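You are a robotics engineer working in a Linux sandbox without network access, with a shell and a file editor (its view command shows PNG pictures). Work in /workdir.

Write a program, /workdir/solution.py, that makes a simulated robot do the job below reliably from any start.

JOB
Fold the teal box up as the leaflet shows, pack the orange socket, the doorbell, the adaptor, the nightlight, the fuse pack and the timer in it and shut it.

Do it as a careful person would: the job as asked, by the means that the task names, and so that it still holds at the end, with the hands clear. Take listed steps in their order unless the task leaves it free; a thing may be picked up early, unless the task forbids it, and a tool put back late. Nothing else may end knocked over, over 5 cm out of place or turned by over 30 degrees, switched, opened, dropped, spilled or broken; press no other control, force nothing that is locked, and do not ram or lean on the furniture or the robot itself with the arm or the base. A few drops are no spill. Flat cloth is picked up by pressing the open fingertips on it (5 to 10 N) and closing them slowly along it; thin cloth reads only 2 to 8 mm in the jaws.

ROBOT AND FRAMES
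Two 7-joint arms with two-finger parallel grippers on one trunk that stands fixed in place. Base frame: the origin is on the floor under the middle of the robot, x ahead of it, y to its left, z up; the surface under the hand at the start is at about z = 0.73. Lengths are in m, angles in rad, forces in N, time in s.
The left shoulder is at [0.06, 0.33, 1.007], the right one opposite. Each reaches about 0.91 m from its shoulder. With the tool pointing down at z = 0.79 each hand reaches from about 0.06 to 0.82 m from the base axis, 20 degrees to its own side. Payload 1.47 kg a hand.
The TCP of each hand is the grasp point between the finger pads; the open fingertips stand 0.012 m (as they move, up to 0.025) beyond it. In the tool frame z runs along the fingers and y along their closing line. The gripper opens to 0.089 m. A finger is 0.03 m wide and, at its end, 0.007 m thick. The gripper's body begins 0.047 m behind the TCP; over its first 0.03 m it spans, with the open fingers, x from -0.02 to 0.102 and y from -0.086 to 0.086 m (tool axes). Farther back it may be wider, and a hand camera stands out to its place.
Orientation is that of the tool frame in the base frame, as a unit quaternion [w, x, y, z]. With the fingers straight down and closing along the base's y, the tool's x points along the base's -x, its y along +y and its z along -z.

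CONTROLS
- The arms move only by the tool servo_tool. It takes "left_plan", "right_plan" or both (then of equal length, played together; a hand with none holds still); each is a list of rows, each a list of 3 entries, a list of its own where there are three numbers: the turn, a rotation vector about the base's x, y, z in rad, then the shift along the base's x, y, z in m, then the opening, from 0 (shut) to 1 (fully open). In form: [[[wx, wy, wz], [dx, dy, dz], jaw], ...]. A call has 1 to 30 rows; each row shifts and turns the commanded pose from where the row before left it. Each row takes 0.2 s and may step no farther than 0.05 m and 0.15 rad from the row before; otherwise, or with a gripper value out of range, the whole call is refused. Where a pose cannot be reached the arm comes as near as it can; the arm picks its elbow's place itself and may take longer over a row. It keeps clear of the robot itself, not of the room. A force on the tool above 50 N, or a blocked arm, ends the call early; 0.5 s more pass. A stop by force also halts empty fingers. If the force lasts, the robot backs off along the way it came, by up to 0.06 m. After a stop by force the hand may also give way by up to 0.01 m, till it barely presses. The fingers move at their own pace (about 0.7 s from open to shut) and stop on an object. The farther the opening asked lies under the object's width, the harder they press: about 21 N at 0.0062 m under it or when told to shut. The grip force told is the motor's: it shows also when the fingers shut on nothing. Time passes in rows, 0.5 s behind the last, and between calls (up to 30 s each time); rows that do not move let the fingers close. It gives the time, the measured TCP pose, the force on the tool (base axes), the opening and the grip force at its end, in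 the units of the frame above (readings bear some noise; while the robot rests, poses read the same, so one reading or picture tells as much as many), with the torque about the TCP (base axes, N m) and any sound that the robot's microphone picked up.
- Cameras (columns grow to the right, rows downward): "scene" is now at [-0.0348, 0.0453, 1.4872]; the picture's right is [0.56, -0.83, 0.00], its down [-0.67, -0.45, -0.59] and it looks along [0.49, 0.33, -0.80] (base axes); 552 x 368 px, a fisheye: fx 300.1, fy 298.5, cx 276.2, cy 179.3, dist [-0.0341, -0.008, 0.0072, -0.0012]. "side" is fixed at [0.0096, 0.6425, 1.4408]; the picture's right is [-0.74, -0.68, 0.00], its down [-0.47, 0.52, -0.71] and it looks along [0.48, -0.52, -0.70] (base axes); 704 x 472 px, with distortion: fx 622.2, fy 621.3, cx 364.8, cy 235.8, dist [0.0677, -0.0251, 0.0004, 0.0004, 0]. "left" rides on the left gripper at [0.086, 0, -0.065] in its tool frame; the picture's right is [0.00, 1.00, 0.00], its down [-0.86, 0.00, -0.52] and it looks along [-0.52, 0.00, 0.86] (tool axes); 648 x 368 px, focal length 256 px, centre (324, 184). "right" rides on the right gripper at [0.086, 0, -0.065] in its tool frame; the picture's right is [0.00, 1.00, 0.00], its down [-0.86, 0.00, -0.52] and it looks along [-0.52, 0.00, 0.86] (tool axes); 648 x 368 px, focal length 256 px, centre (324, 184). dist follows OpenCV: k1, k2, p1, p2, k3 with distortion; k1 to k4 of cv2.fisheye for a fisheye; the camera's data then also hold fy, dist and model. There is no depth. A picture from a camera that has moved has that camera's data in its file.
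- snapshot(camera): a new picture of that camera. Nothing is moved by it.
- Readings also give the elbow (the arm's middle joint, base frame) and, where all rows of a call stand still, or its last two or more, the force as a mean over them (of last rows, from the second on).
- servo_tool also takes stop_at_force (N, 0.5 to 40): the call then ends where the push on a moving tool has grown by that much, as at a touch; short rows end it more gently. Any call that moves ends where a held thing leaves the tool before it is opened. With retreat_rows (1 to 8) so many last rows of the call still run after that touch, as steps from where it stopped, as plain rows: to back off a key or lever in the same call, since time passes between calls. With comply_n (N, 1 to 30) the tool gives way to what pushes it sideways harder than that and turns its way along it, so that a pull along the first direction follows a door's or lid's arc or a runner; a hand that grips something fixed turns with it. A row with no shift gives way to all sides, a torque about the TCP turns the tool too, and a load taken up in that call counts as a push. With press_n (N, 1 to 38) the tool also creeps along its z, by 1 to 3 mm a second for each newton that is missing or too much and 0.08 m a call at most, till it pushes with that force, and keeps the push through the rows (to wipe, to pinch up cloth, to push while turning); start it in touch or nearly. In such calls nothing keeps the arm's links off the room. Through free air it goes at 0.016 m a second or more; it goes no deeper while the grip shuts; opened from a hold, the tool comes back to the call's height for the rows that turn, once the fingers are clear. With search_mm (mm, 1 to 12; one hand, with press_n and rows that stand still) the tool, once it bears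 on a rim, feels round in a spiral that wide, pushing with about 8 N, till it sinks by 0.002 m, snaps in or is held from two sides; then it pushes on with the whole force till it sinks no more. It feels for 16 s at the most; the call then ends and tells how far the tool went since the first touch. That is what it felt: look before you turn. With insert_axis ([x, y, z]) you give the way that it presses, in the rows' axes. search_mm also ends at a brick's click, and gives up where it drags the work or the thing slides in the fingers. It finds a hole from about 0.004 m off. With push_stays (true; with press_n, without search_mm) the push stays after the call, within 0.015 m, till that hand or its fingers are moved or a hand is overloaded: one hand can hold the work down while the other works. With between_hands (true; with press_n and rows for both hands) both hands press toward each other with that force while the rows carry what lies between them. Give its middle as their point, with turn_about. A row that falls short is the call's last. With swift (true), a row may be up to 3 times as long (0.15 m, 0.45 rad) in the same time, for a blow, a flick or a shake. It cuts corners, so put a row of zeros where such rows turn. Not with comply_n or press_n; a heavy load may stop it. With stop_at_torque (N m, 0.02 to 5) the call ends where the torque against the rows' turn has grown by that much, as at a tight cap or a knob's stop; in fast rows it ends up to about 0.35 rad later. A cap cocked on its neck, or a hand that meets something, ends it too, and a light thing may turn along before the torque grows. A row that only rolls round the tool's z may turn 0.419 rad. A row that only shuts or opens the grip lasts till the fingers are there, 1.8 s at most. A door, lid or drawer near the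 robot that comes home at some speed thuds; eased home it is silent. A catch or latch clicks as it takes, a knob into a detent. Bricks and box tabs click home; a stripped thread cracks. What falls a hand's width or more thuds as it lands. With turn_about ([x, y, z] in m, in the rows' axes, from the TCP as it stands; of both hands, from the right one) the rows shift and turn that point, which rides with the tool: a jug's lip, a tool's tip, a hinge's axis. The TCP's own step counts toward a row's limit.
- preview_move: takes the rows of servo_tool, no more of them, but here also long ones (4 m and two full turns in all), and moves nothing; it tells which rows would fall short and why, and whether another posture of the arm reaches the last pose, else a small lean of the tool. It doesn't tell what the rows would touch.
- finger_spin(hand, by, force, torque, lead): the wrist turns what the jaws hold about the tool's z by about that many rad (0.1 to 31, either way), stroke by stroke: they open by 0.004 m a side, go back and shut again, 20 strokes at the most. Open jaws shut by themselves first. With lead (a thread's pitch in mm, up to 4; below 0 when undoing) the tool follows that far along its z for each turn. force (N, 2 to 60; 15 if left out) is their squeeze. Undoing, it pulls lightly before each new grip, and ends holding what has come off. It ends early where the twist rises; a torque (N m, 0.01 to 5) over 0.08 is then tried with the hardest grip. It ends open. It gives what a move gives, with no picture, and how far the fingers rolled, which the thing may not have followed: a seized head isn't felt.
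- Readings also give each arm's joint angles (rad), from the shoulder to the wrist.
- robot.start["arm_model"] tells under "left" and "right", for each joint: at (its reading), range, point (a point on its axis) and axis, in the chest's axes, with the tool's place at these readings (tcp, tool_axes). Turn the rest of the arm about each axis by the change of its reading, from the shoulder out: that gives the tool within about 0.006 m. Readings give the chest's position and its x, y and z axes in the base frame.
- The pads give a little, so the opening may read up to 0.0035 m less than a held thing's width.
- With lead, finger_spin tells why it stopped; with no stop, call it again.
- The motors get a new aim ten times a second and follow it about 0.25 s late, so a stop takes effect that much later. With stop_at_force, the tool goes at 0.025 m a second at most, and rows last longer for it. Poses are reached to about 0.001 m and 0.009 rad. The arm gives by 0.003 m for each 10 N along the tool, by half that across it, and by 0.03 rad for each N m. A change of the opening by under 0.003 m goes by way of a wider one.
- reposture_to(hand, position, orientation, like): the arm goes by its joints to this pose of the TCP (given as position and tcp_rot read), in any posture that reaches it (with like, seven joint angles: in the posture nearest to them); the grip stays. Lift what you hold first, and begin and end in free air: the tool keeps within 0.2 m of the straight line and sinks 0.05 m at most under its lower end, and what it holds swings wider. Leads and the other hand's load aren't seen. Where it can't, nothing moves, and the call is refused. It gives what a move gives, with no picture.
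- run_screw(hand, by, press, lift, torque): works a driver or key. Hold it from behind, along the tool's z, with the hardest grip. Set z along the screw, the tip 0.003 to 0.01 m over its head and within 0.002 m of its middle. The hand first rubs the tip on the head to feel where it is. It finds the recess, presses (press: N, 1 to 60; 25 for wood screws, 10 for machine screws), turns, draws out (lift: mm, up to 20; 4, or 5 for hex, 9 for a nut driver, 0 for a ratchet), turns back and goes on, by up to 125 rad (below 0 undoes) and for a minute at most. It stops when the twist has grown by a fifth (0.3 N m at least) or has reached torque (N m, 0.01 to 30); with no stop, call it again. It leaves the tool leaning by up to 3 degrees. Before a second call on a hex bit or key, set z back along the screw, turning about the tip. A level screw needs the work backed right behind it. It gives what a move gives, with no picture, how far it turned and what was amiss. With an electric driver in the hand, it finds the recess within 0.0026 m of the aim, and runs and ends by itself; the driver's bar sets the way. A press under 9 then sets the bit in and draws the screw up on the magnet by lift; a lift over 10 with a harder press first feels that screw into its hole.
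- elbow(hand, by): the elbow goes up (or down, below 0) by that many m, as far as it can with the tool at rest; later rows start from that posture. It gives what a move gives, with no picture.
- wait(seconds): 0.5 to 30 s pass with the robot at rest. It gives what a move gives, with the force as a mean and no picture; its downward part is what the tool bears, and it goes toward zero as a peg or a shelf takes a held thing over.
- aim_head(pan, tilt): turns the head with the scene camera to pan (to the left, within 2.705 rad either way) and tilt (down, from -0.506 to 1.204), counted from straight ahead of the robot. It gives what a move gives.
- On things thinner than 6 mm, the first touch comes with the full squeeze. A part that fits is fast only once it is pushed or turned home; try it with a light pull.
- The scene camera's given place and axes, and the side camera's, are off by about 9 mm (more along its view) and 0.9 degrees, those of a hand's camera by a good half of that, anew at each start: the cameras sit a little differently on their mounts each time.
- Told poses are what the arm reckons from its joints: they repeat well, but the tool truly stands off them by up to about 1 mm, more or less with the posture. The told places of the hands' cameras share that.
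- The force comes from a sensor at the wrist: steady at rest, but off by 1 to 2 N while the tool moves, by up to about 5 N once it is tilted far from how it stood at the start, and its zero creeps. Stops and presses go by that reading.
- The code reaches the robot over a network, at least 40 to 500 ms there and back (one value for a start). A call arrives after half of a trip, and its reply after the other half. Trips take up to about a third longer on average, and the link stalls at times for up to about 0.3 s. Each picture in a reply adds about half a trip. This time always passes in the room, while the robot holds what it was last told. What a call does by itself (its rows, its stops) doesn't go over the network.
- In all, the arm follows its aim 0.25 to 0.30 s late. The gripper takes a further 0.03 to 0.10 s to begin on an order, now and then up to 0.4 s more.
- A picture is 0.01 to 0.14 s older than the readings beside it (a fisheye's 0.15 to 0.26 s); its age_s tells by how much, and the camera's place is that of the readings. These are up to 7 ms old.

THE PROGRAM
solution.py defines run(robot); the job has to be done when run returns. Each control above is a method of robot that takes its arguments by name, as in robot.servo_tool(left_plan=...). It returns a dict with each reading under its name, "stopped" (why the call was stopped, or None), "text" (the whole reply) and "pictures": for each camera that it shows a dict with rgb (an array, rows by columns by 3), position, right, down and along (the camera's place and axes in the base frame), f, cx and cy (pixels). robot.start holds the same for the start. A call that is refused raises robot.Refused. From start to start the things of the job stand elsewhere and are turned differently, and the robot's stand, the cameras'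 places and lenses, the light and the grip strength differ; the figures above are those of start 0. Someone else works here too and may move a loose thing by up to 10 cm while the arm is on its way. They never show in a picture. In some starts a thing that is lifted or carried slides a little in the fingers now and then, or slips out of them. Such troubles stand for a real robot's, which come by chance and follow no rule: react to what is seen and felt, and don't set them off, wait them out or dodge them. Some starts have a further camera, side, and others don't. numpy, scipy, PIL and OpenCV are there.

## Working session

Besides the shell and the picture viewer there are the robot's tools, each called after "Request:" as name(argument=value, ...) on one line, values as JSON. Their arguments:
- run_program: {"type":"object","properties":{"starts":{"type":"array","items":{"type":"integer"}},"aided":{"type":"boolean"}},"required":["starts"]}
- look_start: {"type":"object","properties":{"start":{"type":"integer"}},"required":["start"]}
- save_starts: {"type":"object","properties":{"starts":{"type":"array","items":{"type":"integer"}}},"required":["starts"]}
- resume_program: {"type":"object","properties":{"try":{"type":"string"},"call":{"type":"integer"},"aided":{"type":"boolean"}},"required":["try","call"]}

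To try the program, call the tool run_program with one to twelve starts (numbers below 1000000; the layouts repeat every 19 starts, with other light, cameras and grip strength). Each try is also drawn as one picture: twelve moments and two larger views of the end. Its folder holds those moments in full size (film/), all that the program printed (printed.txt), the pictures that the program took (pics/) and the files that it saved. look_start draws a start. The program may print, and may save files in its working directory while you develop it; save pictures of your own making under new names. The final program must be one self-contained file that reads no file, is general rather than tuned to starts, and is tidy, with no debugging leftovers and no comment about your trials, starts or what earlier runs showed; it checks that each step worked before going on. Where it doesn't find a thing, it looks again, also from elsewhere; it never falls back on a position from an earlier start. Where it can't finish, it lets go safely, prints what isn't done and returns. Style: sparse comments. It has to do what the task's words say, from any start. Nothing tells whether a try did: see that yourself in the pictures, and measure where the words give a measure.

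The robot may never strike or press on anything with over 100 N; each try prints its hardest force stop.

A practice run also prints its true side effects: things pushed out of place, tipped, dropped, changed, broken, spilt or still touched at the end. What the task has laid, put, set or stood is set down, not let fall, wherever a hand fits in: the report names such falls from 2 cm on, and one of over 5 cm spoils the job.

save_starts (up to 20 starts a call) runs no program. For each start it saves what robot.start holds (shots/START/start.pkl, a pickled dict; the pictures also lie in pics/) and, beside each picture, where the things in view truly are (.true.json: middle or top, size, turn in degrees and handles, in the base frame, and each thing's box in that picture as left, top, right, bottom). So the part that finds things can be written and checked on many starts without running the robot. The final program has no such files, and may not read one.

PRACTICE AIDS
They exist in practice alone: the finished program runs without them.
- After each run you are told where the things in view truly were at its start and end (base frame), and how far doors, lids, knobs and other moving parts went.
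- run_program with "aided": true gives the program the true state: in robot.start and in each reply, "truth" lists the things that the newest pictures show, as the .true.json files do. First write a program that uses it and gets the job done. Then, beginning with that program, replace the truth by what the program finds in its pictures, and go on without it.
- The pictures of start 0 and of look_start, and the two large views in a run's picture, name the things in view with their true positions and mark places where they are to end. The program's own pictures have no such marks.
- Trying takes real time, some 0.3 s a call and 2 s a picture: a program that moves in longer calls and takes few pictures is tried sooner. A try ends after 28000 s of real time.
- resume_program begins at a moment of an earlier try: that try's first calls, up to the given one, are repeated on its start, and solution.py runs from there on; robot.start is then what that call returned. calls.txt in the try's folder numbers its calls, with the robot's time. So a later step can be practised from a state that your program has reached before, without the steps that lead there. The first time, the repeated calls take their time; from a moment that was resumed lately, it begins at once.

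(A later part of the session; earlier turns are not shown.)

Request:
run_program(starts=[57,58,59,60,64,66,68,69,70,72,73,75], aided=true)

```text
start 57: the program ran to its end; ended at 1036 s after 451 calls; force stops 0; side effects: none; picture: runs/050_start57/film.png
truly, at the start (base frame, m): teal box middle [0.36, 0.038, 0.731], turned 174.0 degrees; orange socket middle [0.27, 0.306, 0.74], turned -83.0 degrees; teal box inside top [0.36, 0.037, 0.733], turned 174.0 degrees; doorbell middle [0.373, 0.267, 0.74], turned 12.0 degrees; adaptor middle [0.495, 0.377, 0.74], turned -111.0 degrees; nightlight middle [0.389, 0.363, 0.74], turned 30.0 degrees; fuse pack middle [0.614, 0.217, 0.74], turned 171.0 degrees; timer middle [0.523, 0.25, 0.74], turned 76.0 degrees; teal box left side middle [0.475, 0.026, 0.731], turned to 0.0 degrees (shut 90.0, open 0.0); teal box left front ear middle [0.486, 0.125, 0.731], turned to -0.0 degrees (shut 90.0, open 0.0); teal box front wall middle [0.371, 0.137, 0.731], turned to -0.0 degrees (shut 90.0, open 0.0); box leaflet middle [0.658, -0.075, 0.863], turned -92.0 degrees; teal box wall top middle [0.374, 0.164, 0.731], turned to -0.0 degrees (shut 90.0, open 0.0); teal box left back ear middle [0.464, -0.072, 0.731], turned to 0.0 degrees (shut 90.0, open 0.0); teal box inner wall middle [0.377, 0.192, 0.731], turned to -0.0 degrees (shut 90.0, open 0.0); teal box back wall middle [0.349, -0.06, 0.731], turned to -0.0 degrees (shut 90.0, open 0.0)
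truly, at the end (base frame, m): teal box middle [0.325, -0.001, 0.731], turned -91.0 degrees; teal box right lid wing middle [0.327, -0.089, 0.762], turned to 87.7 degrees (shut 90.0, open 0.0); teal box left lid wing middle [0.33, 0.086, 0.762], turned to 87.7 degrees (shut 90.0, open 0.0); teal box right side middle [0.323, -0.093, 0.756], turned to 89.2 degrees (shut 90.0, open 0.0); teal box left side middle [0.326, 0.09, 0.756], turned to 89.3 degrees (shut 90.0, open 0.0); teal box lid middle [0.332, -0.002, 0.781], turned to 92.4 degrees (shut 90.0, open 0.0); teal box wall top middle [0.254, 0.0, 0.781], turned to 81.7 degrees (shut 90.0, open 0.0); teal box lid flap middle [0.262, 0.0, 0.761], turned to 87.2 degrees (shut 90.0, open 0.0); teal box inner wall middle [0.257, 0.0, 0.757], turned to 97.4 degrees (shut 90.0, open 0.0); teal box front wall middle [0.25, 0.0, 0.756], turned to 89.5 degrees (shut 90.0, open 0.0); teal box back wall middle [0.4, -0.003, 0.756], turned to 87.4 degrees (shut 90.0, open 0.0); box leaflet middle [0.658, -0.075, 0.863], turned -92.0 degrees
truly, parts that move: teal box left side turns from 90 (shut) to 0 (open) degrees: 0 at the start, 0 to 136.9 on the way, 89.3 at the end; teal box left front ear turns from 90 (shut) to 0 (open) degrees: -0 at the start, -3.3 to 145.5 on the way, 89.6 at the end; teal box front wall turns from 90 (shut) to 0 (open) degrees: -0 at the start, -0 to 90.6 on the way, 89.5 at the end; teal box wall top turns from 90 (shut) to 0 (open) degrees: -0 at the start, -0 to 97.5 on the way, 81.7 at the end; teal box left back ear turns from 90 (shut) to 0 (open) degrees: 0 at the start, -3.4 to 159.5 on the way, 89.4 at the end; teal box inner wall turns from 90 (shut) to 0 (open) degrees: -0 at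 the start, -0 to 109.1 on the way, 97.4 at the end; teal box back wall turns from 90 (shut) to 0 (open) degrees: -0 at the start, -0.3 to 90.5 on the way, 87.4 at the end; teal box left lid wing turns from 90 (shut) to 0 (open) degrees: 0 at the start, 0 to 107.4 on the way, 87.7 at the end

start 58: the program ran to its end; ended at 1048 s after 422 calls; force stops 0; side effects: none; picture: runs/050_start58/film.png
truly, at the start (base frame, m): teal box middle [0.466, -0.062, 0.731], turned -180.0 degrees; orange socket middle [0.256, 0.146, 0.74], turned 95.0 degrees; teal box inside top [0.466, -0.063, 0.733], turned -180.0 degrees; doorbell middle [0.585, 0.171, 0.74], turned -174.0 degrees; adaptor middle [0.315, 0.355, 0.74], turned 157.0 degrees; nightlight middle [0.612, 0.281, 0.74], turned -26.0 degrees; fuse pack middle [0.395, 0.261, 0.74], turned -86.0 degrees; timer middle [0.385, 0.185, 0.74], turned -177.0 degrees; teal box front wall middle [0.466, 0.037, 0.731], turned to -0.0 degrees (shut 90.0, open 0.0); teal box wall top middle [0.466, 0.065, 0.731], turned to -0.0 degrees (shut 90.0, open 0.0); teal box inner wall middle [0.466, 0.092, 0.731], turned to -0.0 degrees (shut 90.0, open 0.0); teal box right front ear middle [0.35, 0.038, 0.731], turned to -0.0 degrees (shut 90.0, open 0.0); teal box left front ear middle [0.582, 0.039, 0.731], turned to -0.0 degrees (shut 90.0, open 0.0); teal box right side middle [0.35, -0.062, 0.731], turned to 0.0 degrees (shut 90.0, open 0.0); teal box left side middle [0.582, -0.061, 0.731], turned to 0.0 degrees (shut 90.0, open 0.0); teal box back wall middle [0.467, -0.16, 0.731], turned to -0.0 degrees (shut 90.0, open 0.0)
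truly, at the end (base frame, m): teal box middle [0.324, 0.014, 0.731], turned -81.0 degrees; orange socket middle [0.375, -0.016, 0.743], turned 99.0 degrees; teal box inside top [0.326, 0.014, 0.733], turned -81.0 degrees; doorbell middle [0.283, 0.002, 0.743], turned -80.0 degrees; adaptor middle [0.329, -0.043, 0.743], turned -172.0 degrees; nightlight middle [0.362, 0.07, 0.743], turned -172.0 degrees; fuse pack middle [0.324, 0.01, 0.743], turned 99.0 degrees; timer middle [0.31, 0.059, 0.743], turned 8.0 degrees; teal box left lid wing middle [0.457, 0.134, 0.823], turned to 56.2 degrees (shut 90.0, open 0.0); teal box left side middle [0.31, 0.103, 0.756], turned to 91.3 degrees (shut 90.0, open 0.0); teal box right side middle [0.339, -0.077, 0.756], turned to 88.8 degrees (shut 90.0, open 0.0); teal box left back ear middle [0.382, 0.087, 0.755], turned to 94.9 degrees (shut 90.0, open 0.0); teal box right lid wing middle [0.488, -0.058, 0.823], turned to 56.7 degrees (shut 90.0, open 0.0); teal box right back ear middle [0.403, -0.039, 0.757], turned to 93.8 degrees (shut 90.0, open 0.0); teal box wall top middle [0.254, 0.002, 0.781], turned to 81.3 degrees (shut 90.0, open 0.0); teal box lid middle [0.483, 0.039, 0.811], turned to 15.6 degrees (shut 90.0, open 0.0)
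truly, parts that move: teal box front wall turns from 90 (shut) to 0 (open) degrees: -0 at the start, -0 to 91 on the way, 89.5 at the end; teal box wall top turns from 90 (shut) to 0 (open) degrees: -0 at the start, -0 to 97.7 on the way, 81.3 at the end; teal box inner wall turns from 90 (shut) to 0 (open) degrees: -0 at the start, -0 to 109.4 on the way, 97.8 at the end; teal box right front ear turns from 90 (shut) to 0 (open) degrees: -0 at the start, -1.4 to 145.8 on the way, 89.6 at the end; teal box left front ear turns from 90 (shut) to 0 (open) degrees: -0 at the start, -2.9 to 146.6 on the way, 89.6 at the end; teal box right side turns from 90 (shut) to 0 (open) degrees: 0 at the start, 0 to 135.5 on the way, 88.8 at the end; teal box left side turns from 90 (shut) to 0 (open) degrees: 0 at the start, 0 to 136.6 on the way, 91.3 at the end; teal box back wall turns from 90 (shut) to 0 (open) degrees: -0 at the start, -0.3 to 68.6 on the way, 32.8 at the end

start 59: the program ran to its end; ended at 978 s after 464 calls; force stops 0; side effects: none; picture: runs/050_start59/film.png
truly, at the start (base frame, m): teal box middle [0.483, -0.193, 0.731], turned 179.0 degrees; orange socket middle [0.496, 0.066, 0.74], turned -170.0 degrees; teal box inside top [0.483, -0.195, 0.733], turned 179.0 degrees; doorbell middle [0.564, 0.179, 0.74], turned 115.0 degrees; adaptor middle [0.726, 0.12, 0.74], turned 20.0 degrees; nightlight middle [0.711, -0.037, 0.74], turned -155.0 degrees; fuse pack middle [0.386, 0.167, 0.74], turned 161.0 degrees; timer middle [0.611, 0.03, 0.74], turned -99.0 degrees; teal box back wall middle [0.481, -0.292, 0.731], turned to -0.0 degrees (shut 90.0, open 0.0); teal box left back ear middle [0.597, -0.293, 0.731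], turned to 0.0 degrees (shut 90.0, open 0.0); teal box left side middle [0.599, -0.195, 0.731], turned to 0.0 degrees (shut 90.0, open 0.0); teal box lid middle [0.48, -0.385, 0.731], turned to 0.0 degrees (shut 90.0, open 0.0); teal box right back ear middle [0.365, -0.289, 0.731], turned to 0.0 degrees (shut 90.0, open 0.0); teal box right side middle [0.367, -0.191, 0.731], turned to 0.0 degrees (shut 90.0, open 0.0); teal box front wall middle [0.484, -0.094, 0.731], turned to -0.0 degrees (shut 90.0, open 0.0); teal box left lid wing middle [0.585, -0.39, 0.731], turned to 0.0 degrees (shut 90.0, open 0.0)
truly, at the end (base frame, m): teal box right lid wing middle [0.427, -0.088, 0.762], turned to 87.7 degrees (shut 90.0, open 0.0); teal box left lid wing middle [0.427, 0.088, 0.762], turned to 87.8 degrees (shut 90.0, open 0.0); teal box right side middle [0.423, -0.092, 0.756], turned to 89.2 degrees (shut 90.0, open 0.0); teal box left side middle [0.423, 0.092, 0.756], turned to 89.5 degrees (shut 90.0, open 0.0); teal box lid middle [0.43, 0.0, 0.781], turned to 92.4 degrees (shut 90.0, open 0.0); teal box wall top middle [0.352, 0.0, 0.781], turned to 81.3 degrees (shut 90.0, open 0.0); teal box lid flap middle [0.36, 0.0, 0.761], turned to 87.2 degrees (shut 90.0, open 0.0); teal box inner wall middle [0.356, 0.0, 0.757], turned to 97.7 degrees (shut 90.0, open 0.0); teal box front wall middle [0.349, 0.0, 0.756], turned to 89.5 degrees (shut 90.0, open 0.0); teal box back wall middle [0.498, 0.0, 0.756], turned to 87.4 degrees (shut 90.0, open 0.0)
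truly, parts that move: teal box back wall turns from 90 (shut) to 0 (open) degrees: -0 at the start, -0.3 to 90.5 on the way, 87.4 at the end; teal box left back ear turns from 90 (shut) to 0 (open) degrees: 0 at the start, -0.7 to 160.4 on the way, 89.4 at the end; teal box left side turns from 90 (shut) to 0 (open) degrees: 0 at the start, 0 to 134.8 on the way, 89.5 at the end; teal box lid turns from 90 (shut) to 0 (open) degrees: 0 at the start, -0.3 to 92.4 on the way, 92.4 at the end; teal box right back ear turns from 90 (shut) to 0 (open) degrees: 0 at the start, -4.7 to 160.8 on the way, 89.6 at the end; teal box right side turns from 90 (shut) to 0 (open) degrees: 0 at the start, 0 to 137.7 on the way, 89.2 at the end; teal box front wall turns from 90 (shut) to 0 (open) degrees: -0 at the start, -0 to 90.6 on the way, 89.5 at the end; teal box left lid wing turns from 90 (shut) to 0 (open) degrees: 0 at the start, 0 to 108.1 on the way, 87.8 at the end

start 60: the program ran to its end; ended at 991 s after 471 calls; force stops 0; side effects: none; picture: runs/050_start60/film.png
truly, at the start (base frame, m): teal box middle [0.452, -0.196, 0.731], turned -163.0 degrees; orange socket middle [0.392, 0.067, 0.74], turned 91.0 degrees; teal box inside top [0.452, -0.198, 0.733], turned -163.0 degrees; doorbell middle [0.519, 0.03, 0.74], turned 76.0 degrees; adaptor middle [0.522, 0.115, 0.74], turned -139.0 degrees; nightlight middle [0.309, 0.106, 0.74], turned 179.0 degrees; fuse pack middle [0.646, 0.147, 0.74], turned 70.0 degrees; timer middle [0.631, -0.033, 0.74], turned -97.0 degrees; teal box right side middle [0.341, -0.23, 0.731], turned to 0.0 degrees (shut 90.0, open 0.0); teal box back wall middle [0.481, -0.29, 0.731], turned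 to -0.0 degrees (shut 90.0, open 0.0); teal box right back ear middle [0.37, -0.324, 0.731], turned to 0.0 degrees (shut 90.0, open 0.0); teal box front wall middle [0.423, -0.102, 0.731], turned to -0.0 degrees (shut 90.0, open 0.0); teal box right front ear middle [0.312, -0.135, 0.731], turned to -0.0 degrees (shut 90.0, open 0.0); teal box inner wall middle [0.406, -0.049, 0.731], turned to -0.0 degrees (shut 90.0, open 0.0); teal box wall top middle [0.415, -0.075, 0.731], turned to -0.0 degrees (shut 90.0, open 0.0); teal box left side middle [0.563, -0.162, 0.731], turned to 0.0 degrees (shut 90.0, open 0.0)
truly, at the end (base frame, m): teal box left lid wing middle [0.375, 0.088, 0.762], turned to 87.7 degrees (shut 90.0, open 0.0); teal box right lid wing middle [0.376, -0.087, 0.762], turned to 87.7 degrees (shut 90.0, open 0.0); teal box left side middle [0.372, 0.092, 0.756], turned to 89.2 degrees (shut 90.0, open 0.0); teal box right side middle [0.372, -0.091, 0.756], turned to 89.2 degrees (shut 90.0, open 0.0); teal box lid middle [0.379, 0.001, 0.781], turned to 91.5 degrees (shut 90.0, open 0.0); teal box wall top middle [0.301, 0.0, 0.781], turned to 82.3 degrees (shut 90.0, open 0.0); teal box lid flap middle [0.309, 0.0, 0.761], turned to 88.2 degrees (shut 90.0, open 0.0); teal box inner wall middle [0.305, 0.0, 0.757], turned to 96.8 degrees (shut 90.0, open 0.0); teal box front wall middle [0.298, 0.0, 0.756], turned to 89.5 degrees (shut 90.0, open 0.0); teal box back wall middle [0.447, 0.001, 0.756], turned to 88.1 degrees (shut 90.0, open 0.0)
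truly, parts that move: teal box right side turns from 90 (shut) to 0 (open) degrees: 0 at the start, 0 to 137 on the way, 89.2 at the end; teal box back wall turns from 90 (shut) to 0 (open) degrees: -0 at the start, -0.4 to 90.5 on the way, 88.1 at the end; teal box right back ear turns from 90 (shut) to 0 (open) degrees: 0 at the start, -3.5 to 160.2 on the way, 90 at the end; teal box front wall turns from 90 (shut) to 0 (open) degrees: -0 at the start, -0 to 90.7 on the way, 89.5 at the end; teal box right front ear turns from 90 (shut) to 0 (open) degrees: -0 at the start, -3.4 to 145.2 on the way, 89.6 at the end; teal box inner wall turns from 90 (shut) to 0 (open) degrees: -0 at the start, -0 to 108.5 on the way, 96.8 at the end; teal box wall top turns from 90 (shut) to 0 (open) degrees: -0 at the start, -0 to 97.5 on the way, 82.3 at the end; teal box left side turns from 90 (shut) to 0 (open) degrees: 0 at the start, 0 to 135.6 on the way, 89.2 at the end

start 64: the program ran to its end; ended at 960 s after 412 calls; force stops 0; side effects: none; picture: runs/050_start64/film.png
truly, at the start (base frame, m): teal box middle [0.486, -0.064, 0.731], turned -167.0 degrees; orange socket middle [0.312, 0.352, 0.74], turned -70.0 degrees; teal box inside top [0.486, -0.066, 0.733], turned -167.0 degrees; doorbell middle [0.642, 0.293, 0.74], turned -94.0 degrees; adaptor middle [0.452, 0.156, 0.74], turned 91.0 degrees; nightlight middle [0.577, 0.422, 0.74], turned -6.0 degrees; fuse pack middle [0.498, 0.322, 0.74], turned -10.0 degrees; timer middle [0.527, 0.201, 0.74], turned -22.0 degrees; teal box front wall middle [0.463, 0.032, 0.731], turned to -0.0 degrees (shut 90.0, open 0.0); teal box wall top middle [0.457, 0.059, 0.731], turned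 to -0.0 degrees (shut 90.0, open 0.0); teal box inner wall middle [0.45, 0.086, 0.731], turned to -0.0 degrees (shut 90.0, open 0.0); teal box right front ear middle [0.35, 0.007, 0.731], turned to -0.0 degrees (shut 90.0, open 0.0); teal box left front ear middle [0.576, 0.06, 0.731], turned to -0.0 degrees (shut 90.0, open 0.0); teal box right side middle [0.372, -0.091, 0.731], turned to 0.0 degrees (shut 90.0, open 0.0); teal box left side middle [0.599, -0.038, 0.731], turned to 0.0 degrees (shut 90.0, open 0.0); teal box back wall middle [0.508, -0.16, 0.731], turned to -0.0 degrees (shut 90.0, open 0.0)
truly, at the end (base frame, m): teal box left lid wing middle [0.38, 0.089, 0.762], turned to 87.7 degrees (shut 90.0, open 0.0); teal box right lid wing middle [0.381, -0.087, 0.762], turned to 87.7 degrees (shut 90.0, open 0.0); teal box left side middle [0.376, 0.093, 0.756], turned to 89.2 degrees (shut 90.0, open 0.0); teal box right side middle [0.377, -0.091, 0.756], turned to 89.2 degrees (shut 90.0, open 0.0); teal box lid middle [0.383, 0.001, 0.78], turned to 92.0 degrees (shut 90.0, open 0.0); teal box wall top middle [0.306, 0.0, 0.781], turned to 81.4 degrees (shut 90.0, open 0.0); teal box lid flap middle [0.314, 0.0, 0.76], turned to 87.8 degrees (shut 90.0, open 0.0); teal box inner wall middle [0.31, 0.0, 0.757], turned to 97.7 degrees (shut 90.0, open 0.0); teal box front wall middle [0.303, 0.0, 0.756], turned to 89.5 degrees (shut 90.0, open 0.0); teal box back wall middle [0.452, 0.001, 0.756], turned to 88.0 degrees (shut 90.0, open 0.0); box leaflet middle [0.778, -0.058, 0.863], turned -94.0 degrees
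truly, parts that move: teal box front wall turns from 90 (shut) to 0 (open) degrees: -0 at the start, -0 to 90.9 on the way, 89.5 at the end; teal box wall top turns from 90 (shut) to 0 (open) degrees: -0 at the start, -0 to 96.9 on the way, 81.4 at the end; teal box inner wall turns from 90 (shut) to 0 (open) degrees: -0 at the start, -0 to 108.6 on the way, 97.7 at the end; teal box right front ear turns from 90 (shut) to 0 (open) degrees: -0 at the start, -4.5 to 146.6 on the way, 89.6 at the end; teal box left front ear turns from 90 (shut) to 0 (open) degrees: -0 at the start, -0.3 to 146.9 on the way, 89.6 at the end; teal box right side turns from 90 (shut) to 0 (open) degrees: 0 at the start, 0 to 137.7 on the way, 89.2 at the end; teal box left side turns from 90 (shut) to 0 (open) degrees: 0 at the start, 0 to 134.5 on the way, 89.2 at the end; teal box back wall turns from 90 (shut) to 0 (open) degrees: -0 at the start, -0.5 to 90.5 on the way, 88 at the end

start 66: the program ran to its end; ended at 925 s after 399 calls; force stops 0; side effects: none; picture: runs/050_start66/film.png
truly, at the start (base frame, m): teal box middle [0.422, -0.035, 0.731], turned -175.0 degrees; orange socket middle [0.419, 0.262, 0.74], turned -180.0 degrees; teal box inside top [0.422, -0.037, 0.733], turned -175.0 degrees; doorbell middle [0.429, 0.384, 0.74], turned -91.0 degrees; adaptor middle [0.618, 0.311, 0.74], turned -179.0 degrees; nightlight middle [0.321, 0.336, 0.74], turned 120.0 degrees; fuse pack middle [0.469, 0.206, 0.74], turned -88.0 degrees; timer middle [0.543, 0.212, 0.74], turned 88.0 degrees; teal box left side middle [0.538, -0.025, 0.731], turned to 0.0 degrees (shut 90.0, open 0.0); teal box back wall middle [0.431, -0.133, 0.731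], turned to -0.0 degrees (shut 90.0, open 0.0); teal box left back ear middle [0.546, -0.122, 0.731], turned to 0.0 degrees (shut 90.0, open 0.0); teal box front wall middle [0.413, 0.063, 0.731], turned to -0.0 degrees (shut 90.0, open 0.0); teal box left front ear middle [0.529, 0.075, 0.731], turned to -0.0 degrees (shut 90.0, open 0.0); teal box wall top middle [0.411, 0.091, 0.731], turned to -0.0 degrees (shut 90.0, open 0.0); teal box right side middle [0.306, -0.045, 0.731], turned to 0.0 degrees (shut 90.0, open 0.0); teal box right back ear middle [0.315, -0.143, 0.731], turned to 0.0 degrees (shut 90.0, open 0.0)
truly, at the end (base frame, m): teal box left lid wing middle [0.375, 0.088, 0.762], turned to 87.8 degrees (shut 90.0, open 0.0); teal box right lid wing middle [0.376, -0.088, 0.762], turned to 87.7 degrees (shut 90.0, open 0.0); teal box left side middle [0.372, 0.092, 0.756], turned to 89.5 degrees (shut 90.0, open 0.0); teal box right side middle [0.372, -0.092, 0.756], turned to 89.2 degrees (shut 90.0, open 0.0); teal box lid middle [0.379, 0.0, 0.781], turned to 92.2 degrees (shut 90.0, open 0.0); teal box wall top middle [0.301, 0.0, 0.781], turned to 81.8 degrees (shut 90.0, open 0.0); teal box lid flap middle [0.309, 0.0, 0.761], turned to 87.5 degrees (shut 90.0, open 0.0); teal box inner wall middle [0.305, 0.0, 0.757], turned to 97.3 degrees (shut 90.0, open 0.0); teal box front wall middle [0.298, 0.0, 0.756], turned to 89.5 degrees (shut 90.0, open 0.0); teal box back wall middle [0.447, 0.0, 0.756], turned to 87.7 degrees (shut 90.0, open 0.0); box leaflet middle [0.753, -0.003, 0.863], turned -105.0 degrees
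truly, parts that move: teal box left side turns from 90 (shut) to 0 (open) degrees: 0 at the start, 0 to 136 on the way, 89.5 at the end; teal box back wall turns from 90 (shut) to 0 (open) degrees: -0 at the start, -0.4 to 90.5 on the way, 87.7 at the end; teal box left back ear turns from 90 (shut) to 0 (open) degrees: 0 at the start, -2.2 to 158.3 on the way, 90 at the end; teal box front wall turns from 90 (shut) to 0 (open) degrees: -0 at the start, -0 to 91.2 on the way, 89.5 at the end; teal box left front ear turns from 90 (shut) to 0 (open) degrees: -0 at the start, -2.1 to 148 on the way, 89.6 at the end; teal box wall top turns from 90 (shut) to 0 (open) degrees: -0 at the start, -0 to 97.6 on the way, 81.8 at the end; teal box right side turns from 90 (shut) to 0 (open) degrees: 0 at the start, 0 to 137.3 on the way, 89.2 at the end; teal box right back ear turns from 90 (shut) to 0 (open) degrees: 0 at the start, -4.1 to 159.6 on the way, 90.3 at the end

start 68: the program ran to its end; ended at 894 s after 417 calls; force stops 0; side effects: none; picture: runs/050_start68/film.png
truly, at the start (base frame, m): teal box middle [0.6, -0.181, 0.731], turned -177.0 degrees; orange socket middle [0.415, 0.0, 0.74], turned 177.0 degrees; teal box inside top [0.6, -0.183, 0.733], turned -177.0 degrees; doorbell middle [0.386, 0.141, 0.74], turned -140.0 degrees; adaptor middle [0.507, 0.117, 0.74], turned -179.0 degrees; nightlight middle [0.564, 0.226, 0.74], turned 164.0 degrees; fuse pack middle [0.462, 0.248, 0.74], turned -18.0 degrees; timer middle [0.645, 0.088, 0.74], turned 168.0 degrees; teal box right side middle [0.484, -0.186, 0.731], turned to 0.0 degrees (shut 90.0, open 0.0); teal box right front ear middle [0.48, -0.087, 0.731],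 turned to -0.0 degrees (shut 90.0, open 0.0); teal box right back ear middle [0.489, -0.285, 0.731], turned to 0.0 degrees (shut 90.0, open 0.0); teal box front wall middle [0.596, -0.082, 0.731], turned to -0.0 degrees (shut 90.0, open 0.0); teal box wall top middle [0.594, -0.055, 0.731], turned to -0.0 degrees (shut 90.0, open 0.0); teal box inner wall middle [0.593, -0.027, 0.731], turned to -0.0 degrees (shut 90.0, open 0.0); teal box back wall middle [0.605, -0.28, 0.731], turned to -0.0 degrees (shut 90.0, open 0.0); teal box right lid wing middle [0.504, -0.381, 0.731], turned to 0.0 degrees (shut 90.0, open 0.0)
truly, at the end (base frame, m): teal box middle [0.379, 0.001, 0.731], turned -90.0 degrees; orange socket middle [0.429, -0.035, 0.743], turned -90.0 degrees; teal box inside top [0.38, 0.001, 0.733], turned -90.0 degrees; doorbell middle [0.331, -0.004, 0.743], turned -90.0 degrees; adaptor middle [0.368, 0.053, 0.743], turned 180.0 degrees; nightlight middle [0.429, 0.051, 0.743], turned 179.0 degrees; fuse pack middle [0.379, -0.002, 0.743], turned 89.0 degrees; timer middle [0.706, 0.335, 0.74], turned -90.0 degrees; teal box left side middle [0.379, 0.092, 0.756], turned to 89.8 degrees (shut 90.0, open 0.0); teal box left back ear middle [0.449, 0.065, 0.756], turned to 91.5 degrees (shut 90.0, open 0.0); teal box wall top middle [0.308, 0.001, 0.781], turned to 81.2 degrees (shut 90.0, open 0.0); teal box inner wall middle [0.312, 0.001, 0.757], turned to 97.8 degrees (shut 90.0, open 0.0); teal box left lid wing middle [0.531, 0.098, 0.825], turned to 55.5 degrees (shut 90.0, open 0.0); teal box front wall middle [0.304, 0.001, 0.756], turned to 89.5 degrees (shut 90.0, open 0.0); teal box back wall middle [0.472, 0.001, 0.747], turned to 39.2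 degrees (shut 90.0, open 0.0); teal box lid middle [0.539, 0.001, 0.812], turned to 6.3 degrees (shut 90.0, open 0.0)
truly, parts that move: teal box right side turns from 90 (shut) to 0 (open) degrees: 0 at the start, 0 to 136.9 on the way, 88.8 at the end; teal box right front ear turns from 90 (shut) to 0 (open) degrees: -0 at the start, -3.4 to 146 on the way, 89.6 at the end; teal box right back ear turns from 90 (shut) to 0 (open) degrees: 0 at the start, -3.5 to 159.6 on the way, 90.4 at the end; teal box front wall turns from 90 (shut) to 0 (open) degrees: -0 at the start, -0 to 91.1 on the way, 89.5 at the end; teal box wall top turns from 90 (shut) to 0 (open) degrees: -0 at the start, -0 to 97.6 on the way, 81.2 at the end; teal box inner wall turns from 90 (shut) to 0 (open) degrees: -0 at the start, -0 to 108.2 on the way, 97.8 at the end; teal box back wall turns from 90 (shut) to 0 (open) degrees: -0 at the start, -0.4 to 39.2 on the way, 39.2 at the end; teal box right lid wing turns from 90 (shut) to 0 (open) degrees: 0 at the start, -0.8 to 107.4 on the way, 54.9 at the end

start 69: the program ran to its end; ended at 1080 s after 428 calls; force stops 0; side effects: none; picture: runs/050_start69/film.png
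truly, at the start (base frame, m): teal box middle [0.525, -0.052, 0.731], turned -143.0 degrees; orange socket middle [0.406, 0.305, 0.74], turned 152.0 degrees; teal box inside top [0.526, -0.054, 0.733], turned -143.0 degrees; doorbell middle [0.426, 0.188, 0.74], turned 75.0 degrees; adaptor middle [0.531, 0.188, 0.74], turned -94.0 degrees; nightlight middle [0.677, 0.277, 0.74], turned 83.0 degrees; fuse pack middle [0.506, 0.318, 0.74], turned -30.0 degrees; timer middle [0.634, 0.158, 0.74], turned -35.0 degrees; teal box right side middle [0.432, -0.123, 0.731], turned to 0.0 degrees (shut 90.0, open 0.0); teal box back wall middle [0.585, -0.131, 0.731], turned to -0.0 degrees (shut 90.0, open 0.0); teal box front wall middle [0.465, 0.026, 0.731], turned to -0.0 degrees (shut 90.0, open 0.0); teal box right back ear middle [0.492, -0.201, 0.731], turned to 0.0 degrees (shut 90.0, open 0.0); teal box right front ear middle [0.372, -0.043, 0.731], turned to -0.0 degrees (shut 90.0, open 0.0); teal box wall top middle [0.448, 0.048, 0.731], turned to -0.0 degrees (shut 90.0, open 0.0); teal box left side middle [0.617, 0.019, 0.731], turned to 0.0 degrees (shut 90.0, open 0.0); teal box left back ear middle [0.676, -0.06, 0.731], turned to 0.0 degrees (shut 90.0, open 0.0)
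truly, at the end (base frame, m): teal box middle [0.373, -0.001, 0.731], turned -91.0 degrees; teal box right lid wing middle [0.376, -0.089, 0.762], turned to 87.7 degrees (shut 90.0, open 0.0); teal box left lid wing middle [0.378, 0.087, 0.762], turned to 87.7 degrees (shut 90.0, open 0.0); teal box right side middle [0.372, -0.093, 0.756], turned to 89.2 degrees (shut 90.0, open 0.0); teal box left side middle [0.374, 0.091, 0.756], turned to 89.2 degrees (shut 90.0, open 0.0); teal box right front ear middle [0.301, -0.063, 0.756], turned to 89.6 degrees (shut 90.0, open 0.0); teal box lid middle [0.38, -0.001, 0.781], turned to 92.2 degrees (shut 90.0, open 0.0); teal box wall top middle [0.302, -0.001, 0.781], turned to 82.0 degrees (shut 90.0, open 0.0); teal box lid flap middle [0.31, -0.001, 0.761], turned to 87.4 degrees (shut 90.0, open 0.0); teal box inner wall middle [0.306, -0.001, 0.757], turned to 97.1 degrees (shut 90.0, open 0.0); teal box front wall middle [0.299, -0.001, 0.756], turned to 89.5 degrees (shut 90.0, open 0.0); teal box back wall middle [0.448, -0.002, 0.756], turned to 87.6 degrees (shut 90.0, open 0.0)
truly, parts that move: teal box right side turns from 90 (shut) to 0 (open) degrees: 0 at the start, 0 to 137.3 on the way, 89.2 at the end; teal box back wall turns from 90 (shut) to 0 (open) degrees: -0 at the start, -0.4 to 90.5 on the way, 87.6 at the end; teal box front wall turns from 90 (shut) to 0 (open) degrees: -0 at the start, -0 to 90.9 on the way, 89.5 at the end; teal box right back ear turns from 90 (shut) to 0 (open) degrees: 0 at the start, -4 to 161.4 on the way, 90 at the end; teal box right front ear turns from 90 (shut) to 0 (open) degrees: -0 at the start, -3.8 to 144.2 on the way, 89.6 at the end; teal box wall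 top turns from 90 (shut) to 0 (open) degrees: -0 at the start, -0.1 to 97.4 on the way, 82 at the end; teal box left side turns from 90 (shut) to 0 (open) degrees: 0 at the start, 0 to 134.7 on the way, 89.2 at the end; teal box left back ear turns from 90 (shut) to 0 (open) degrees: 0 at the start, -0.6 to 161.4 on the way, 89.6 at the end

start 70: the program ran to its end; ended at 986 s after 444 calls; force stops 0; side effects: none; picture: runs/050_start70/film.png
truly, at the start (base frame, m): teal box middle [0.41, -0.159, 0.732], turned -157.0 degrees; orange socket middle [0.334, 0.068, 0.74], turned -52.0 degrees; teal box inside top [0.411, -0.16, 0.733], turned -157.0 degrees; doorbell middle [0.49, 0.074, 0.74], turned -61.0 degrees; adaptor middle [0.481, 0.16, 0.74], turned -17.0 degrees; nightlight middle [0.54, 0.254, 0.74], turned -79.0 degrees; fuse pack middle [0.382, 0.199, 0.74], turned 5.0 degrees; timer middle [0.576, 0.052, 0.74], turned 31.0 degrees; teal box left side middle [0.517, -0.114, 0.732], turned to -0.0 degrees (shut 90.0, open 0.0); teal box front wall middle [0.372, -0.068, 0.732], turned to -0.0 degrees (shut 90.0, open 0.0); teal box back wall middle [0.448, -0.25, 0.732], turned to -0.1 degrees (shut 90.0, open 0.0); teal box left front ear middle [0.479, -0.022, 0.732], turned to -0.0 degrees (shut 90.0, open 0.0); teal box wall top middle [0.361, -0.042, 0.732], turned to 0.0 degrees (shut 90.0, open 0.0); teal box left back ear middle [0.555, -0.205, 0.732], turned to -0.0 degrees (shut 90.0, open 0.0); teal box right side middle [0.303, -0.203, 0.732], turned to -0.0 degrees (shut 90.0, open 0.0); teal box inner wall middle [0.351, -0.017, 0.732], turned to 0.0 degrees (shut 90.0, open 0.0)
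truly, at the end (base frame, m): teal box left lid wing middle [0.326, 0.09, 0.762], turned to 87.7 degrees (shut 90.0, open 0.0); teal box right lid wing middle [0.327, -0.085, 0.762], turned to 87.7 degrees (shut 90.0, open 0.0); teal box left side middle [0.322, 0.094, 0.756], turned to 89.2 degrees (shut 90.0, open 0.0); teal box right side middle [0.323, -0.09, 0.756], turned to 89.2 degrees (shut 90.0, open 0.0); teal box lid middle [0.33, 0.002, 0.781], turned to 92.3 degrees (shut 90.0, open 0.0); teal box wall top middle [0.252, 0.002, 0.781], turned to 81.9 degrees (shut 90.0, open 0.0); teal box lid flap middle [0.26, 0.002, 0.761], turned to 87.3 degrees (shut 90.0, open 0.0); teal box inner wall middle [0.255, 0.002, 0.757], turned to 97.1 degrees (shut 90.0, open 0.0); teal box front wall middle [0.248, 0.002, 0.756], turned to 89.5 degrees (shut 90.0, open 0.0); teal box back wall middle [0.398, 0.003, 0.756], turned to 87.4 degrees (shut 90.0, open 0.0); box leaflet middle [0.758, -0.252, 0.863], turned -77.0 degrees
truly, parts that move: teal box left side turns from 90 (shut) to 0 (open) degrees: -0 at the start, -0 to 135.1 on the way, 89.2 at the end; teal box front wall turns from 90 (shut) to 0 (open) degrees: -0 at the start, -0 to 90.7 on the way, 89.5 at the end; teal box back wall turns from 90 (shut) to 0 (open) degrees: -0.1 at the start, -0.7 to 90.5 on the way, 87.4 at the end; teal box left front ear turns from 90 (shut) to 0 (open) degrees: -0 at the start, -1 to 142.7 on the way, 89.6 at the end; teal box wall top turns from 90 (shut) to 0 (open) degrees: 0 at the start, 0 to 97.5 on the way, 81.9 at the end; teal box left back ear turns from 90 (shut) to 0 (open) degrees: -0 at the start, -1.1 to 161.8 on the way, 89.4 at the end; teal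 box right side turns from 90 (shut) to 0 (open) degrees: -0 at the start, -0 to 137.9 on the way, 89.2 at the end; teal box inner wall turns from 90 (shut) to 0 (open) degrees: 0 at the start, 0 to 109 on the way, 97.1 at the end

start 72: the program ran to its end; ended at 1141 s after 458 calls; force stops 0; side effects: none; picture: runs/050_start72/film.png
truly, at the start (base frame, m): teal box middle [0.343, -0.042, 0.731], turned 171.0 degrees; orange socket middle [0.301, 0.166, 0.743], turned 61.0 degrees; teal box inside top [0.343, -0.043, 0.733], turned 171.0 degrees; doorbell middle [0.36, 0.364, 0.74], turned -77.0 degrees; adaptor middle [0.226, 0.138, 0.74], turned -162.0 degrees; nightlight middle [0.5, 0.165, 0.74], turned -63.0 degrees; fuse pack middle [0.417, 0.244, 0.74], turned -154.0 degrees; timer middle [0.624, 0.22, 0.74], turned 176.0 degrees; teal box left side middle [0.457, -0.061, 0.732], turned to -0.0 degrees (shut 90.0, open 0.0); teal box left front ear middle [0.474, 0.038, 0.732], turned to -0.0 degrees (shut 90.0, open 0.0); teal box left back ear middle [0.441, -0.158, 0.731], turned to 0.0 degrees (shut 90.0, open 0.0); box leaflet middle [0.706, -0.059, 0.863], turned -81.0 degrees; teal box front wall middle [0.359, 0.056, 0.732], turned to 0.0 degrees (shut 90.0, open 0.0); teal box wall top middle [0.364, 0.083, 0.732], turned to -0.0 degrees (shut 90.0, open 0.0); teal box inner wall middle [0.368, 0.11, 0.731], turned to -0.0 degrees (shut 90.0, open 0.0); teal box back wall middle [0.327, -0.139, 0.731], turned to -0.0 degrees (shut 90.0, open 0.0)
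truly, at the end (base frame, m): teal box left lid wing middle [0.346, 0.087, 0.762], turned to 87.7 degrees (shut 90.0, open 0.0); teal box right lid wing middle [0.344, -0.088, 0.762], turned to 87.7 degrees (shut 90.0, open 0.0); teal box left side middle [0.342, 0.091, 0.756], turned to 89.3 degrees (shut 90.0, open 0.0); teal box right side middle [0.339, -0.092, 0.756], turned to 89.2 degrees (shut 90.0, open 0.0); teal box lid middle [0.348, -0.001, 0.78], turned to 92.6 degrees (shut 90.0, open 0.0); teal box wall top middle [0.27, 0.001, 0.781], turned to 82.8 degrees (shut 90.0, open 0.0); teal box lid flap middle [0.278, 0.001, 0.76], turned to 87.1 degrees (shut 90.0, open 0.0); teal box inner wall middle [0.274, 0.001, 0.757], turned to 96.3 degrees (shut 90.0, open 0.0); teal box front wall middle [0.266, 0.001, 0.756], turned to 89.5 degrees (shut 90.0, open 0.0); teal box back wall middle [0.416, -0.002, 0.756], turned to 87.4 degrees (shut 90.0, open 0.0); box leaflet middle [0.706, -0.059, 0.863], turned -81.0 degrees
truly, parts that move: teal box left side turns from 90 (shut) to 0 (open) degrees: -0 at the start, -0 to 136.1 on the way, 89.3 at the end; teal box left front ear turns from 90 (shut) to 0 (open) degrees: -0 at the start, -2.2 to 147.6 on the way, 89.6 at the end; teal box left back ear turns from 90 (shut) to 0 (open) degrees: 0 at the start, -2.4 to 159.9 on the way, 89.4 at the end; teal box front wall turns from 90 (shut) to 0 (open) degrees: 0 at the start, 0 to 91.1 on the way, 89.5 at the end; teal box wall top turns from 90 (shut) to 0 (open) degrees: -0 at the start, -0 to 97.9 on the way, 82.8 at the end; teal box inner wall turns from 90 (shut) to 0 (open) degrees: -0 at the start, -0 to 108.5 on the way, 96.3 at the end;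 teal box back wall turns from 90 (shut) to 0 (open) degrees: -0 at the start, -0.4 to 90.5 on the way, 87.4 at the end; teal box left lid wing turns from 90 (shut) to 0 (open) degrees: 0 at the start, -0.4 to 108 on the way, 87.7 at the end

start 73: the program ran to its end; ended at 941 s after 471 calls; force stops 0; side effects: none; picture: runs/050_start73/film.png
truly, at the start (base frame, m): teal box middle [0.402, 0.022, 0.731], turned -154.0 degrees; orange socket middle [0.325, 0.209, 0.74], turned -152.0 degrees; teal box inside top [0.403, 0.02, 0.733], turned -154.0 degrees; doorbell middle [0.557, 0.164, 0.74], turned -104.0 degrees; adaptor middle [0.645, 0.248, 0.74], turned 165.0 degrees; nightlight middle [0.278, 0.352, 0.74], turned 3.0 degrees; fuse pack middle [0.504, 0.29, 0.74], turned 30.0 degrees; timer middle [0.438, 0.189, 0.743], turned -67.0 degrees; teal box back wall middle [0.445, -0.067, 0.731], turned to -0.0 degrees (shut 90.0, open 0.0); teal box left back ear middle [0.549, -0.016, 0.731], turned to 0.0 degrees (shut 90.0, open 0.0); teal box lid middle [0.486, -0.151, 0.731], turned to 0.0 degrees (shut 90.0, open 0.0); teal box left lid wing middle [0.583, -0.107, 0.731], turned to 0.0 degrees (shut 90.0, open 0.0); box leaflet middle [0.728, -0.085, 0.863], turned -81.0 degrees; teal box left side middle [0.506, 0.073, 0.731], turned to -0.0 degrees (shut 90.0, open 0.0); teal box right back ear middle [0.341, -0.118, 0.731], turned to 0.0 degrees (shut 90.0, open 0.0); teal box right lid wing middle [0.393, -0.2, 0.731], turned to 0.0 degrees (shut 90.0, open 0.0)
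truly, at the end (base frame, m): teal box middle [0.298, 0.0, 0.731], turned -90.0 degrees; orange socket middle [0.348, -0.034, 0.743], turned -91.0 degrees; teal box inside top [0.3, 0.0, 0.733], turned -90.0 degrees; doorbell middle [0.252, -0.009, 0.743], turned -89.0 degrees; adaptor middle [0.294, -0.055, 0.743], turned -179.0 degrees; nightlight middle [0.347, 0.047, 0.743], turned -179.0 degrees; fuse pack middle [0.298, -0.007, 0.743], turned 91.0 degrees; timer middle [0.288, 0.047, 0.743], turned 1.0 degrees; teal box left lid wing middle [0.421, 0.098, 0.839], turned to 55.5 degrees (shut 90.0, open 0.0); teal box right lid wing middle [0.422, -0.097, 0.839], turned to 55.6 degrees (shut 90.0, open 0.0); teal box lid flap middle [0.45, 0.001, 0.909], turned to 61.2 degrees (shut 90.0, open 0.0); teal box right side middle [0.299, -0.092, 0.756], turned to 88.8 degrees (shut 90.0, open 0.0); teal box left side middle [0.298, 0.091, 0.756], turned to 91.4 degrees (shut 90.0, open 0.0); teal box right back ear middle [0.369, -0.064, 0.757], turned to 90.7 degrees (shut 90.0, open 0.0); teal box left back ear middle [0.367, 0.064, 0.755], turned to 92.1 degrees (shut 90.0, open 0.0); teal box lid middle [0.434, 0.001, 0.83], turned to 20.1 degrees (shut 90.0, open 0.0)
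truly, parts that move: teal box back wall turns from 90 (shut) to 0 (open) degrees: -0 at the start, -0.6 to 68.5 on the way, 68.5 at the end; teal box left back ear turns from 90 (shut) to 0 (open) degrees: 0 at the start, -1.9 to 159.5 on the way, 92.1 at the end; teal box lid turns from 90 (shut) to 0 (open) degrees: 0 at the start, -0.3 to 41.4 on the way, 20.1 at the end; teal box left lid wing turns from 90 (shut) to 0 (open) degrees: 0 at the start, -0.2 to 107.4 on the way, 55.5 at the end; teal box left side turns from 90 (shut) to 0 (open) degrees: -0 at the start, -0 to 135.8 on the way, 91.4 at the end; teal box right back ear turns from 90 (shut) to 0 (open) degrees: 0 at the start, -3.2 to 160.2 on the way, 90.7 at the end; teal box right lid wing turns from 90 (shut) to 0 (open) degrees: 0 at the start, -0.2 to 108.1 on the way, 55.6 at the end; teal box lid flap turns from 90 (shut) to 0 (open) degrees: 0 at the start, 0 to 116.3 on the way, 61.2 at the end

start 75: the program ran to its end; ended at 926 s after 438 calls; force stops 0; side effects: none; picture: runs/050_start75/film.png
truly, at the start (base frame, m): teal box middle [0.434, -0.07, 0.731], turned 176.0 degrees; orange socket middle [0.421, 0.162, 0.74], turned 11.0 degrees; teal box inside top [0.434, -0.072, 0.733], turned 176.0 degrees; doorbell middle [0.476, 0.299, 0.74], turned -66.0 degrees; adaptor middle [0.375, 0.316, 0.74], turned 89.0 degrees; nightlight middle [0.652, 0.225, 0.74], turned -63.0 degrees; fuse pack middle [0.553, 0.177, 0.74], turned -64.0 degrees; timer middle [0.663, 0.132, 0.74], turned 130.0 degrees; teal box right side middle [0.318, -0.062, 0.731], turned to 0.0 degrees (shut 90.0, open 0.0); teal box back wall middle [0.427, -0.169, 0.731],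 turned to -0.0 degrees (shut 90.0, open 0.0); teal box right back ear middle [0.311, -0.16, 0.731], turned to 0.0 degrees (shut 90.0, open 0.0); teal box front wall middle [0.441, 0.029, 0.731], turned to -0.0 degrees (shut 90.0, open 0.0); teal box right front ear middle [0.325, 0.038, 0.731], turned to -0.0 degrees (shut 90.0, open 0.0); teal box wall top middle [0.442, 0.056, 0.731], turned to -0.0 degrees (shut 90.0, open 0.0); teal box left side middle [0.55, -0.078, 0.731], turned to 0.0 degrees (shut 90.0, open 0.0); teal box inner wall middle [0.444, 0.084, 0.731], turned to -0.0 degrees (shut 90.0, open 0.0)
truly, at the end (base frame, m): teal box right lid wing middle [0.38, -0.088, 0.762], turned to 87.7 degrees (shut 90.0, open 0.0); teal box left lid wing middle [0.384, 0.088, 0.762], turned to 87.7 degrees (shut 90.0, open 0.0); teal box right side middle [0.376, -0.092, 0.756], turned to 89.2 degrees (shut 90.0, open 0.0); teal box left side middle [0.38, 0.092, 0.756], turned to 89.2 degrees (shut 90.0, open 0.0); teal box lid middle [0.385, 0.0, 0.781], turned to 92.3 degrees (shut 90.0, open 0.0); teal box wall top middle [0.307, 0.002, 0.781], turned to 82.8 degrees (shut 90.0, open 0.0); teal box lid flap middle [0.316, 0.001, 0.761], turned to 87.3 degrees (shut 90.0, open 0.0); teal box inner wall middle [0.311, 0.001, 0.757], turned to 96.3 degrees (shut 90.0, open 0.0); teal box front wall middle [0.304, 0.002, 0.756], turned to 89.5 degrees (shut 90.0, open 0.0); teal box back wall middle [0.453, -0.002, 0.756], turned to 87.4 degrees (shut 90.0, open 0.0)
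truly, parts that move: teal box right side turns from 90 (shut) to 0 (open) degrees: 0 at the start, 0 to 135.2 on the way, 89.2 at the end; teal box back wall turns from 90 (shut) to 0 (open) degrees: -0 at the start, -0.4 to 90.5 on the way, 87.4 at the end; teal box right back ear turns from 90 (shut) to 0 (open) degrees: 0 at the start, -1.1 to 161.3 on the way, 89.4 at the end; teal box front wall turns from 90 (shut) to 0 (open) degrees: -0 at the start, -0 to 90.6 on the way, 89.5 at the end; teal box right front ear turns from 90 (shut) to 0 (open) degrees: -0 at the start, -1.1 to 143.2 on the way, 89.6 at the end; teal box wall top turns from 90 (shut) to 0 (open) degrees: -0 at the start, -0 to 97.4 on the way, 82.8 at the end; teal box left side turns from 90 (shut) to 0 (open) degrees: 0 at the start, 0 to 135.8 on the way, 89.2 at the end; teal box inner wall turns from 90 (shut) to 0 (open) degrees: -0 at the start, -0 to 108.7 on the way, 96.3 at the end
```

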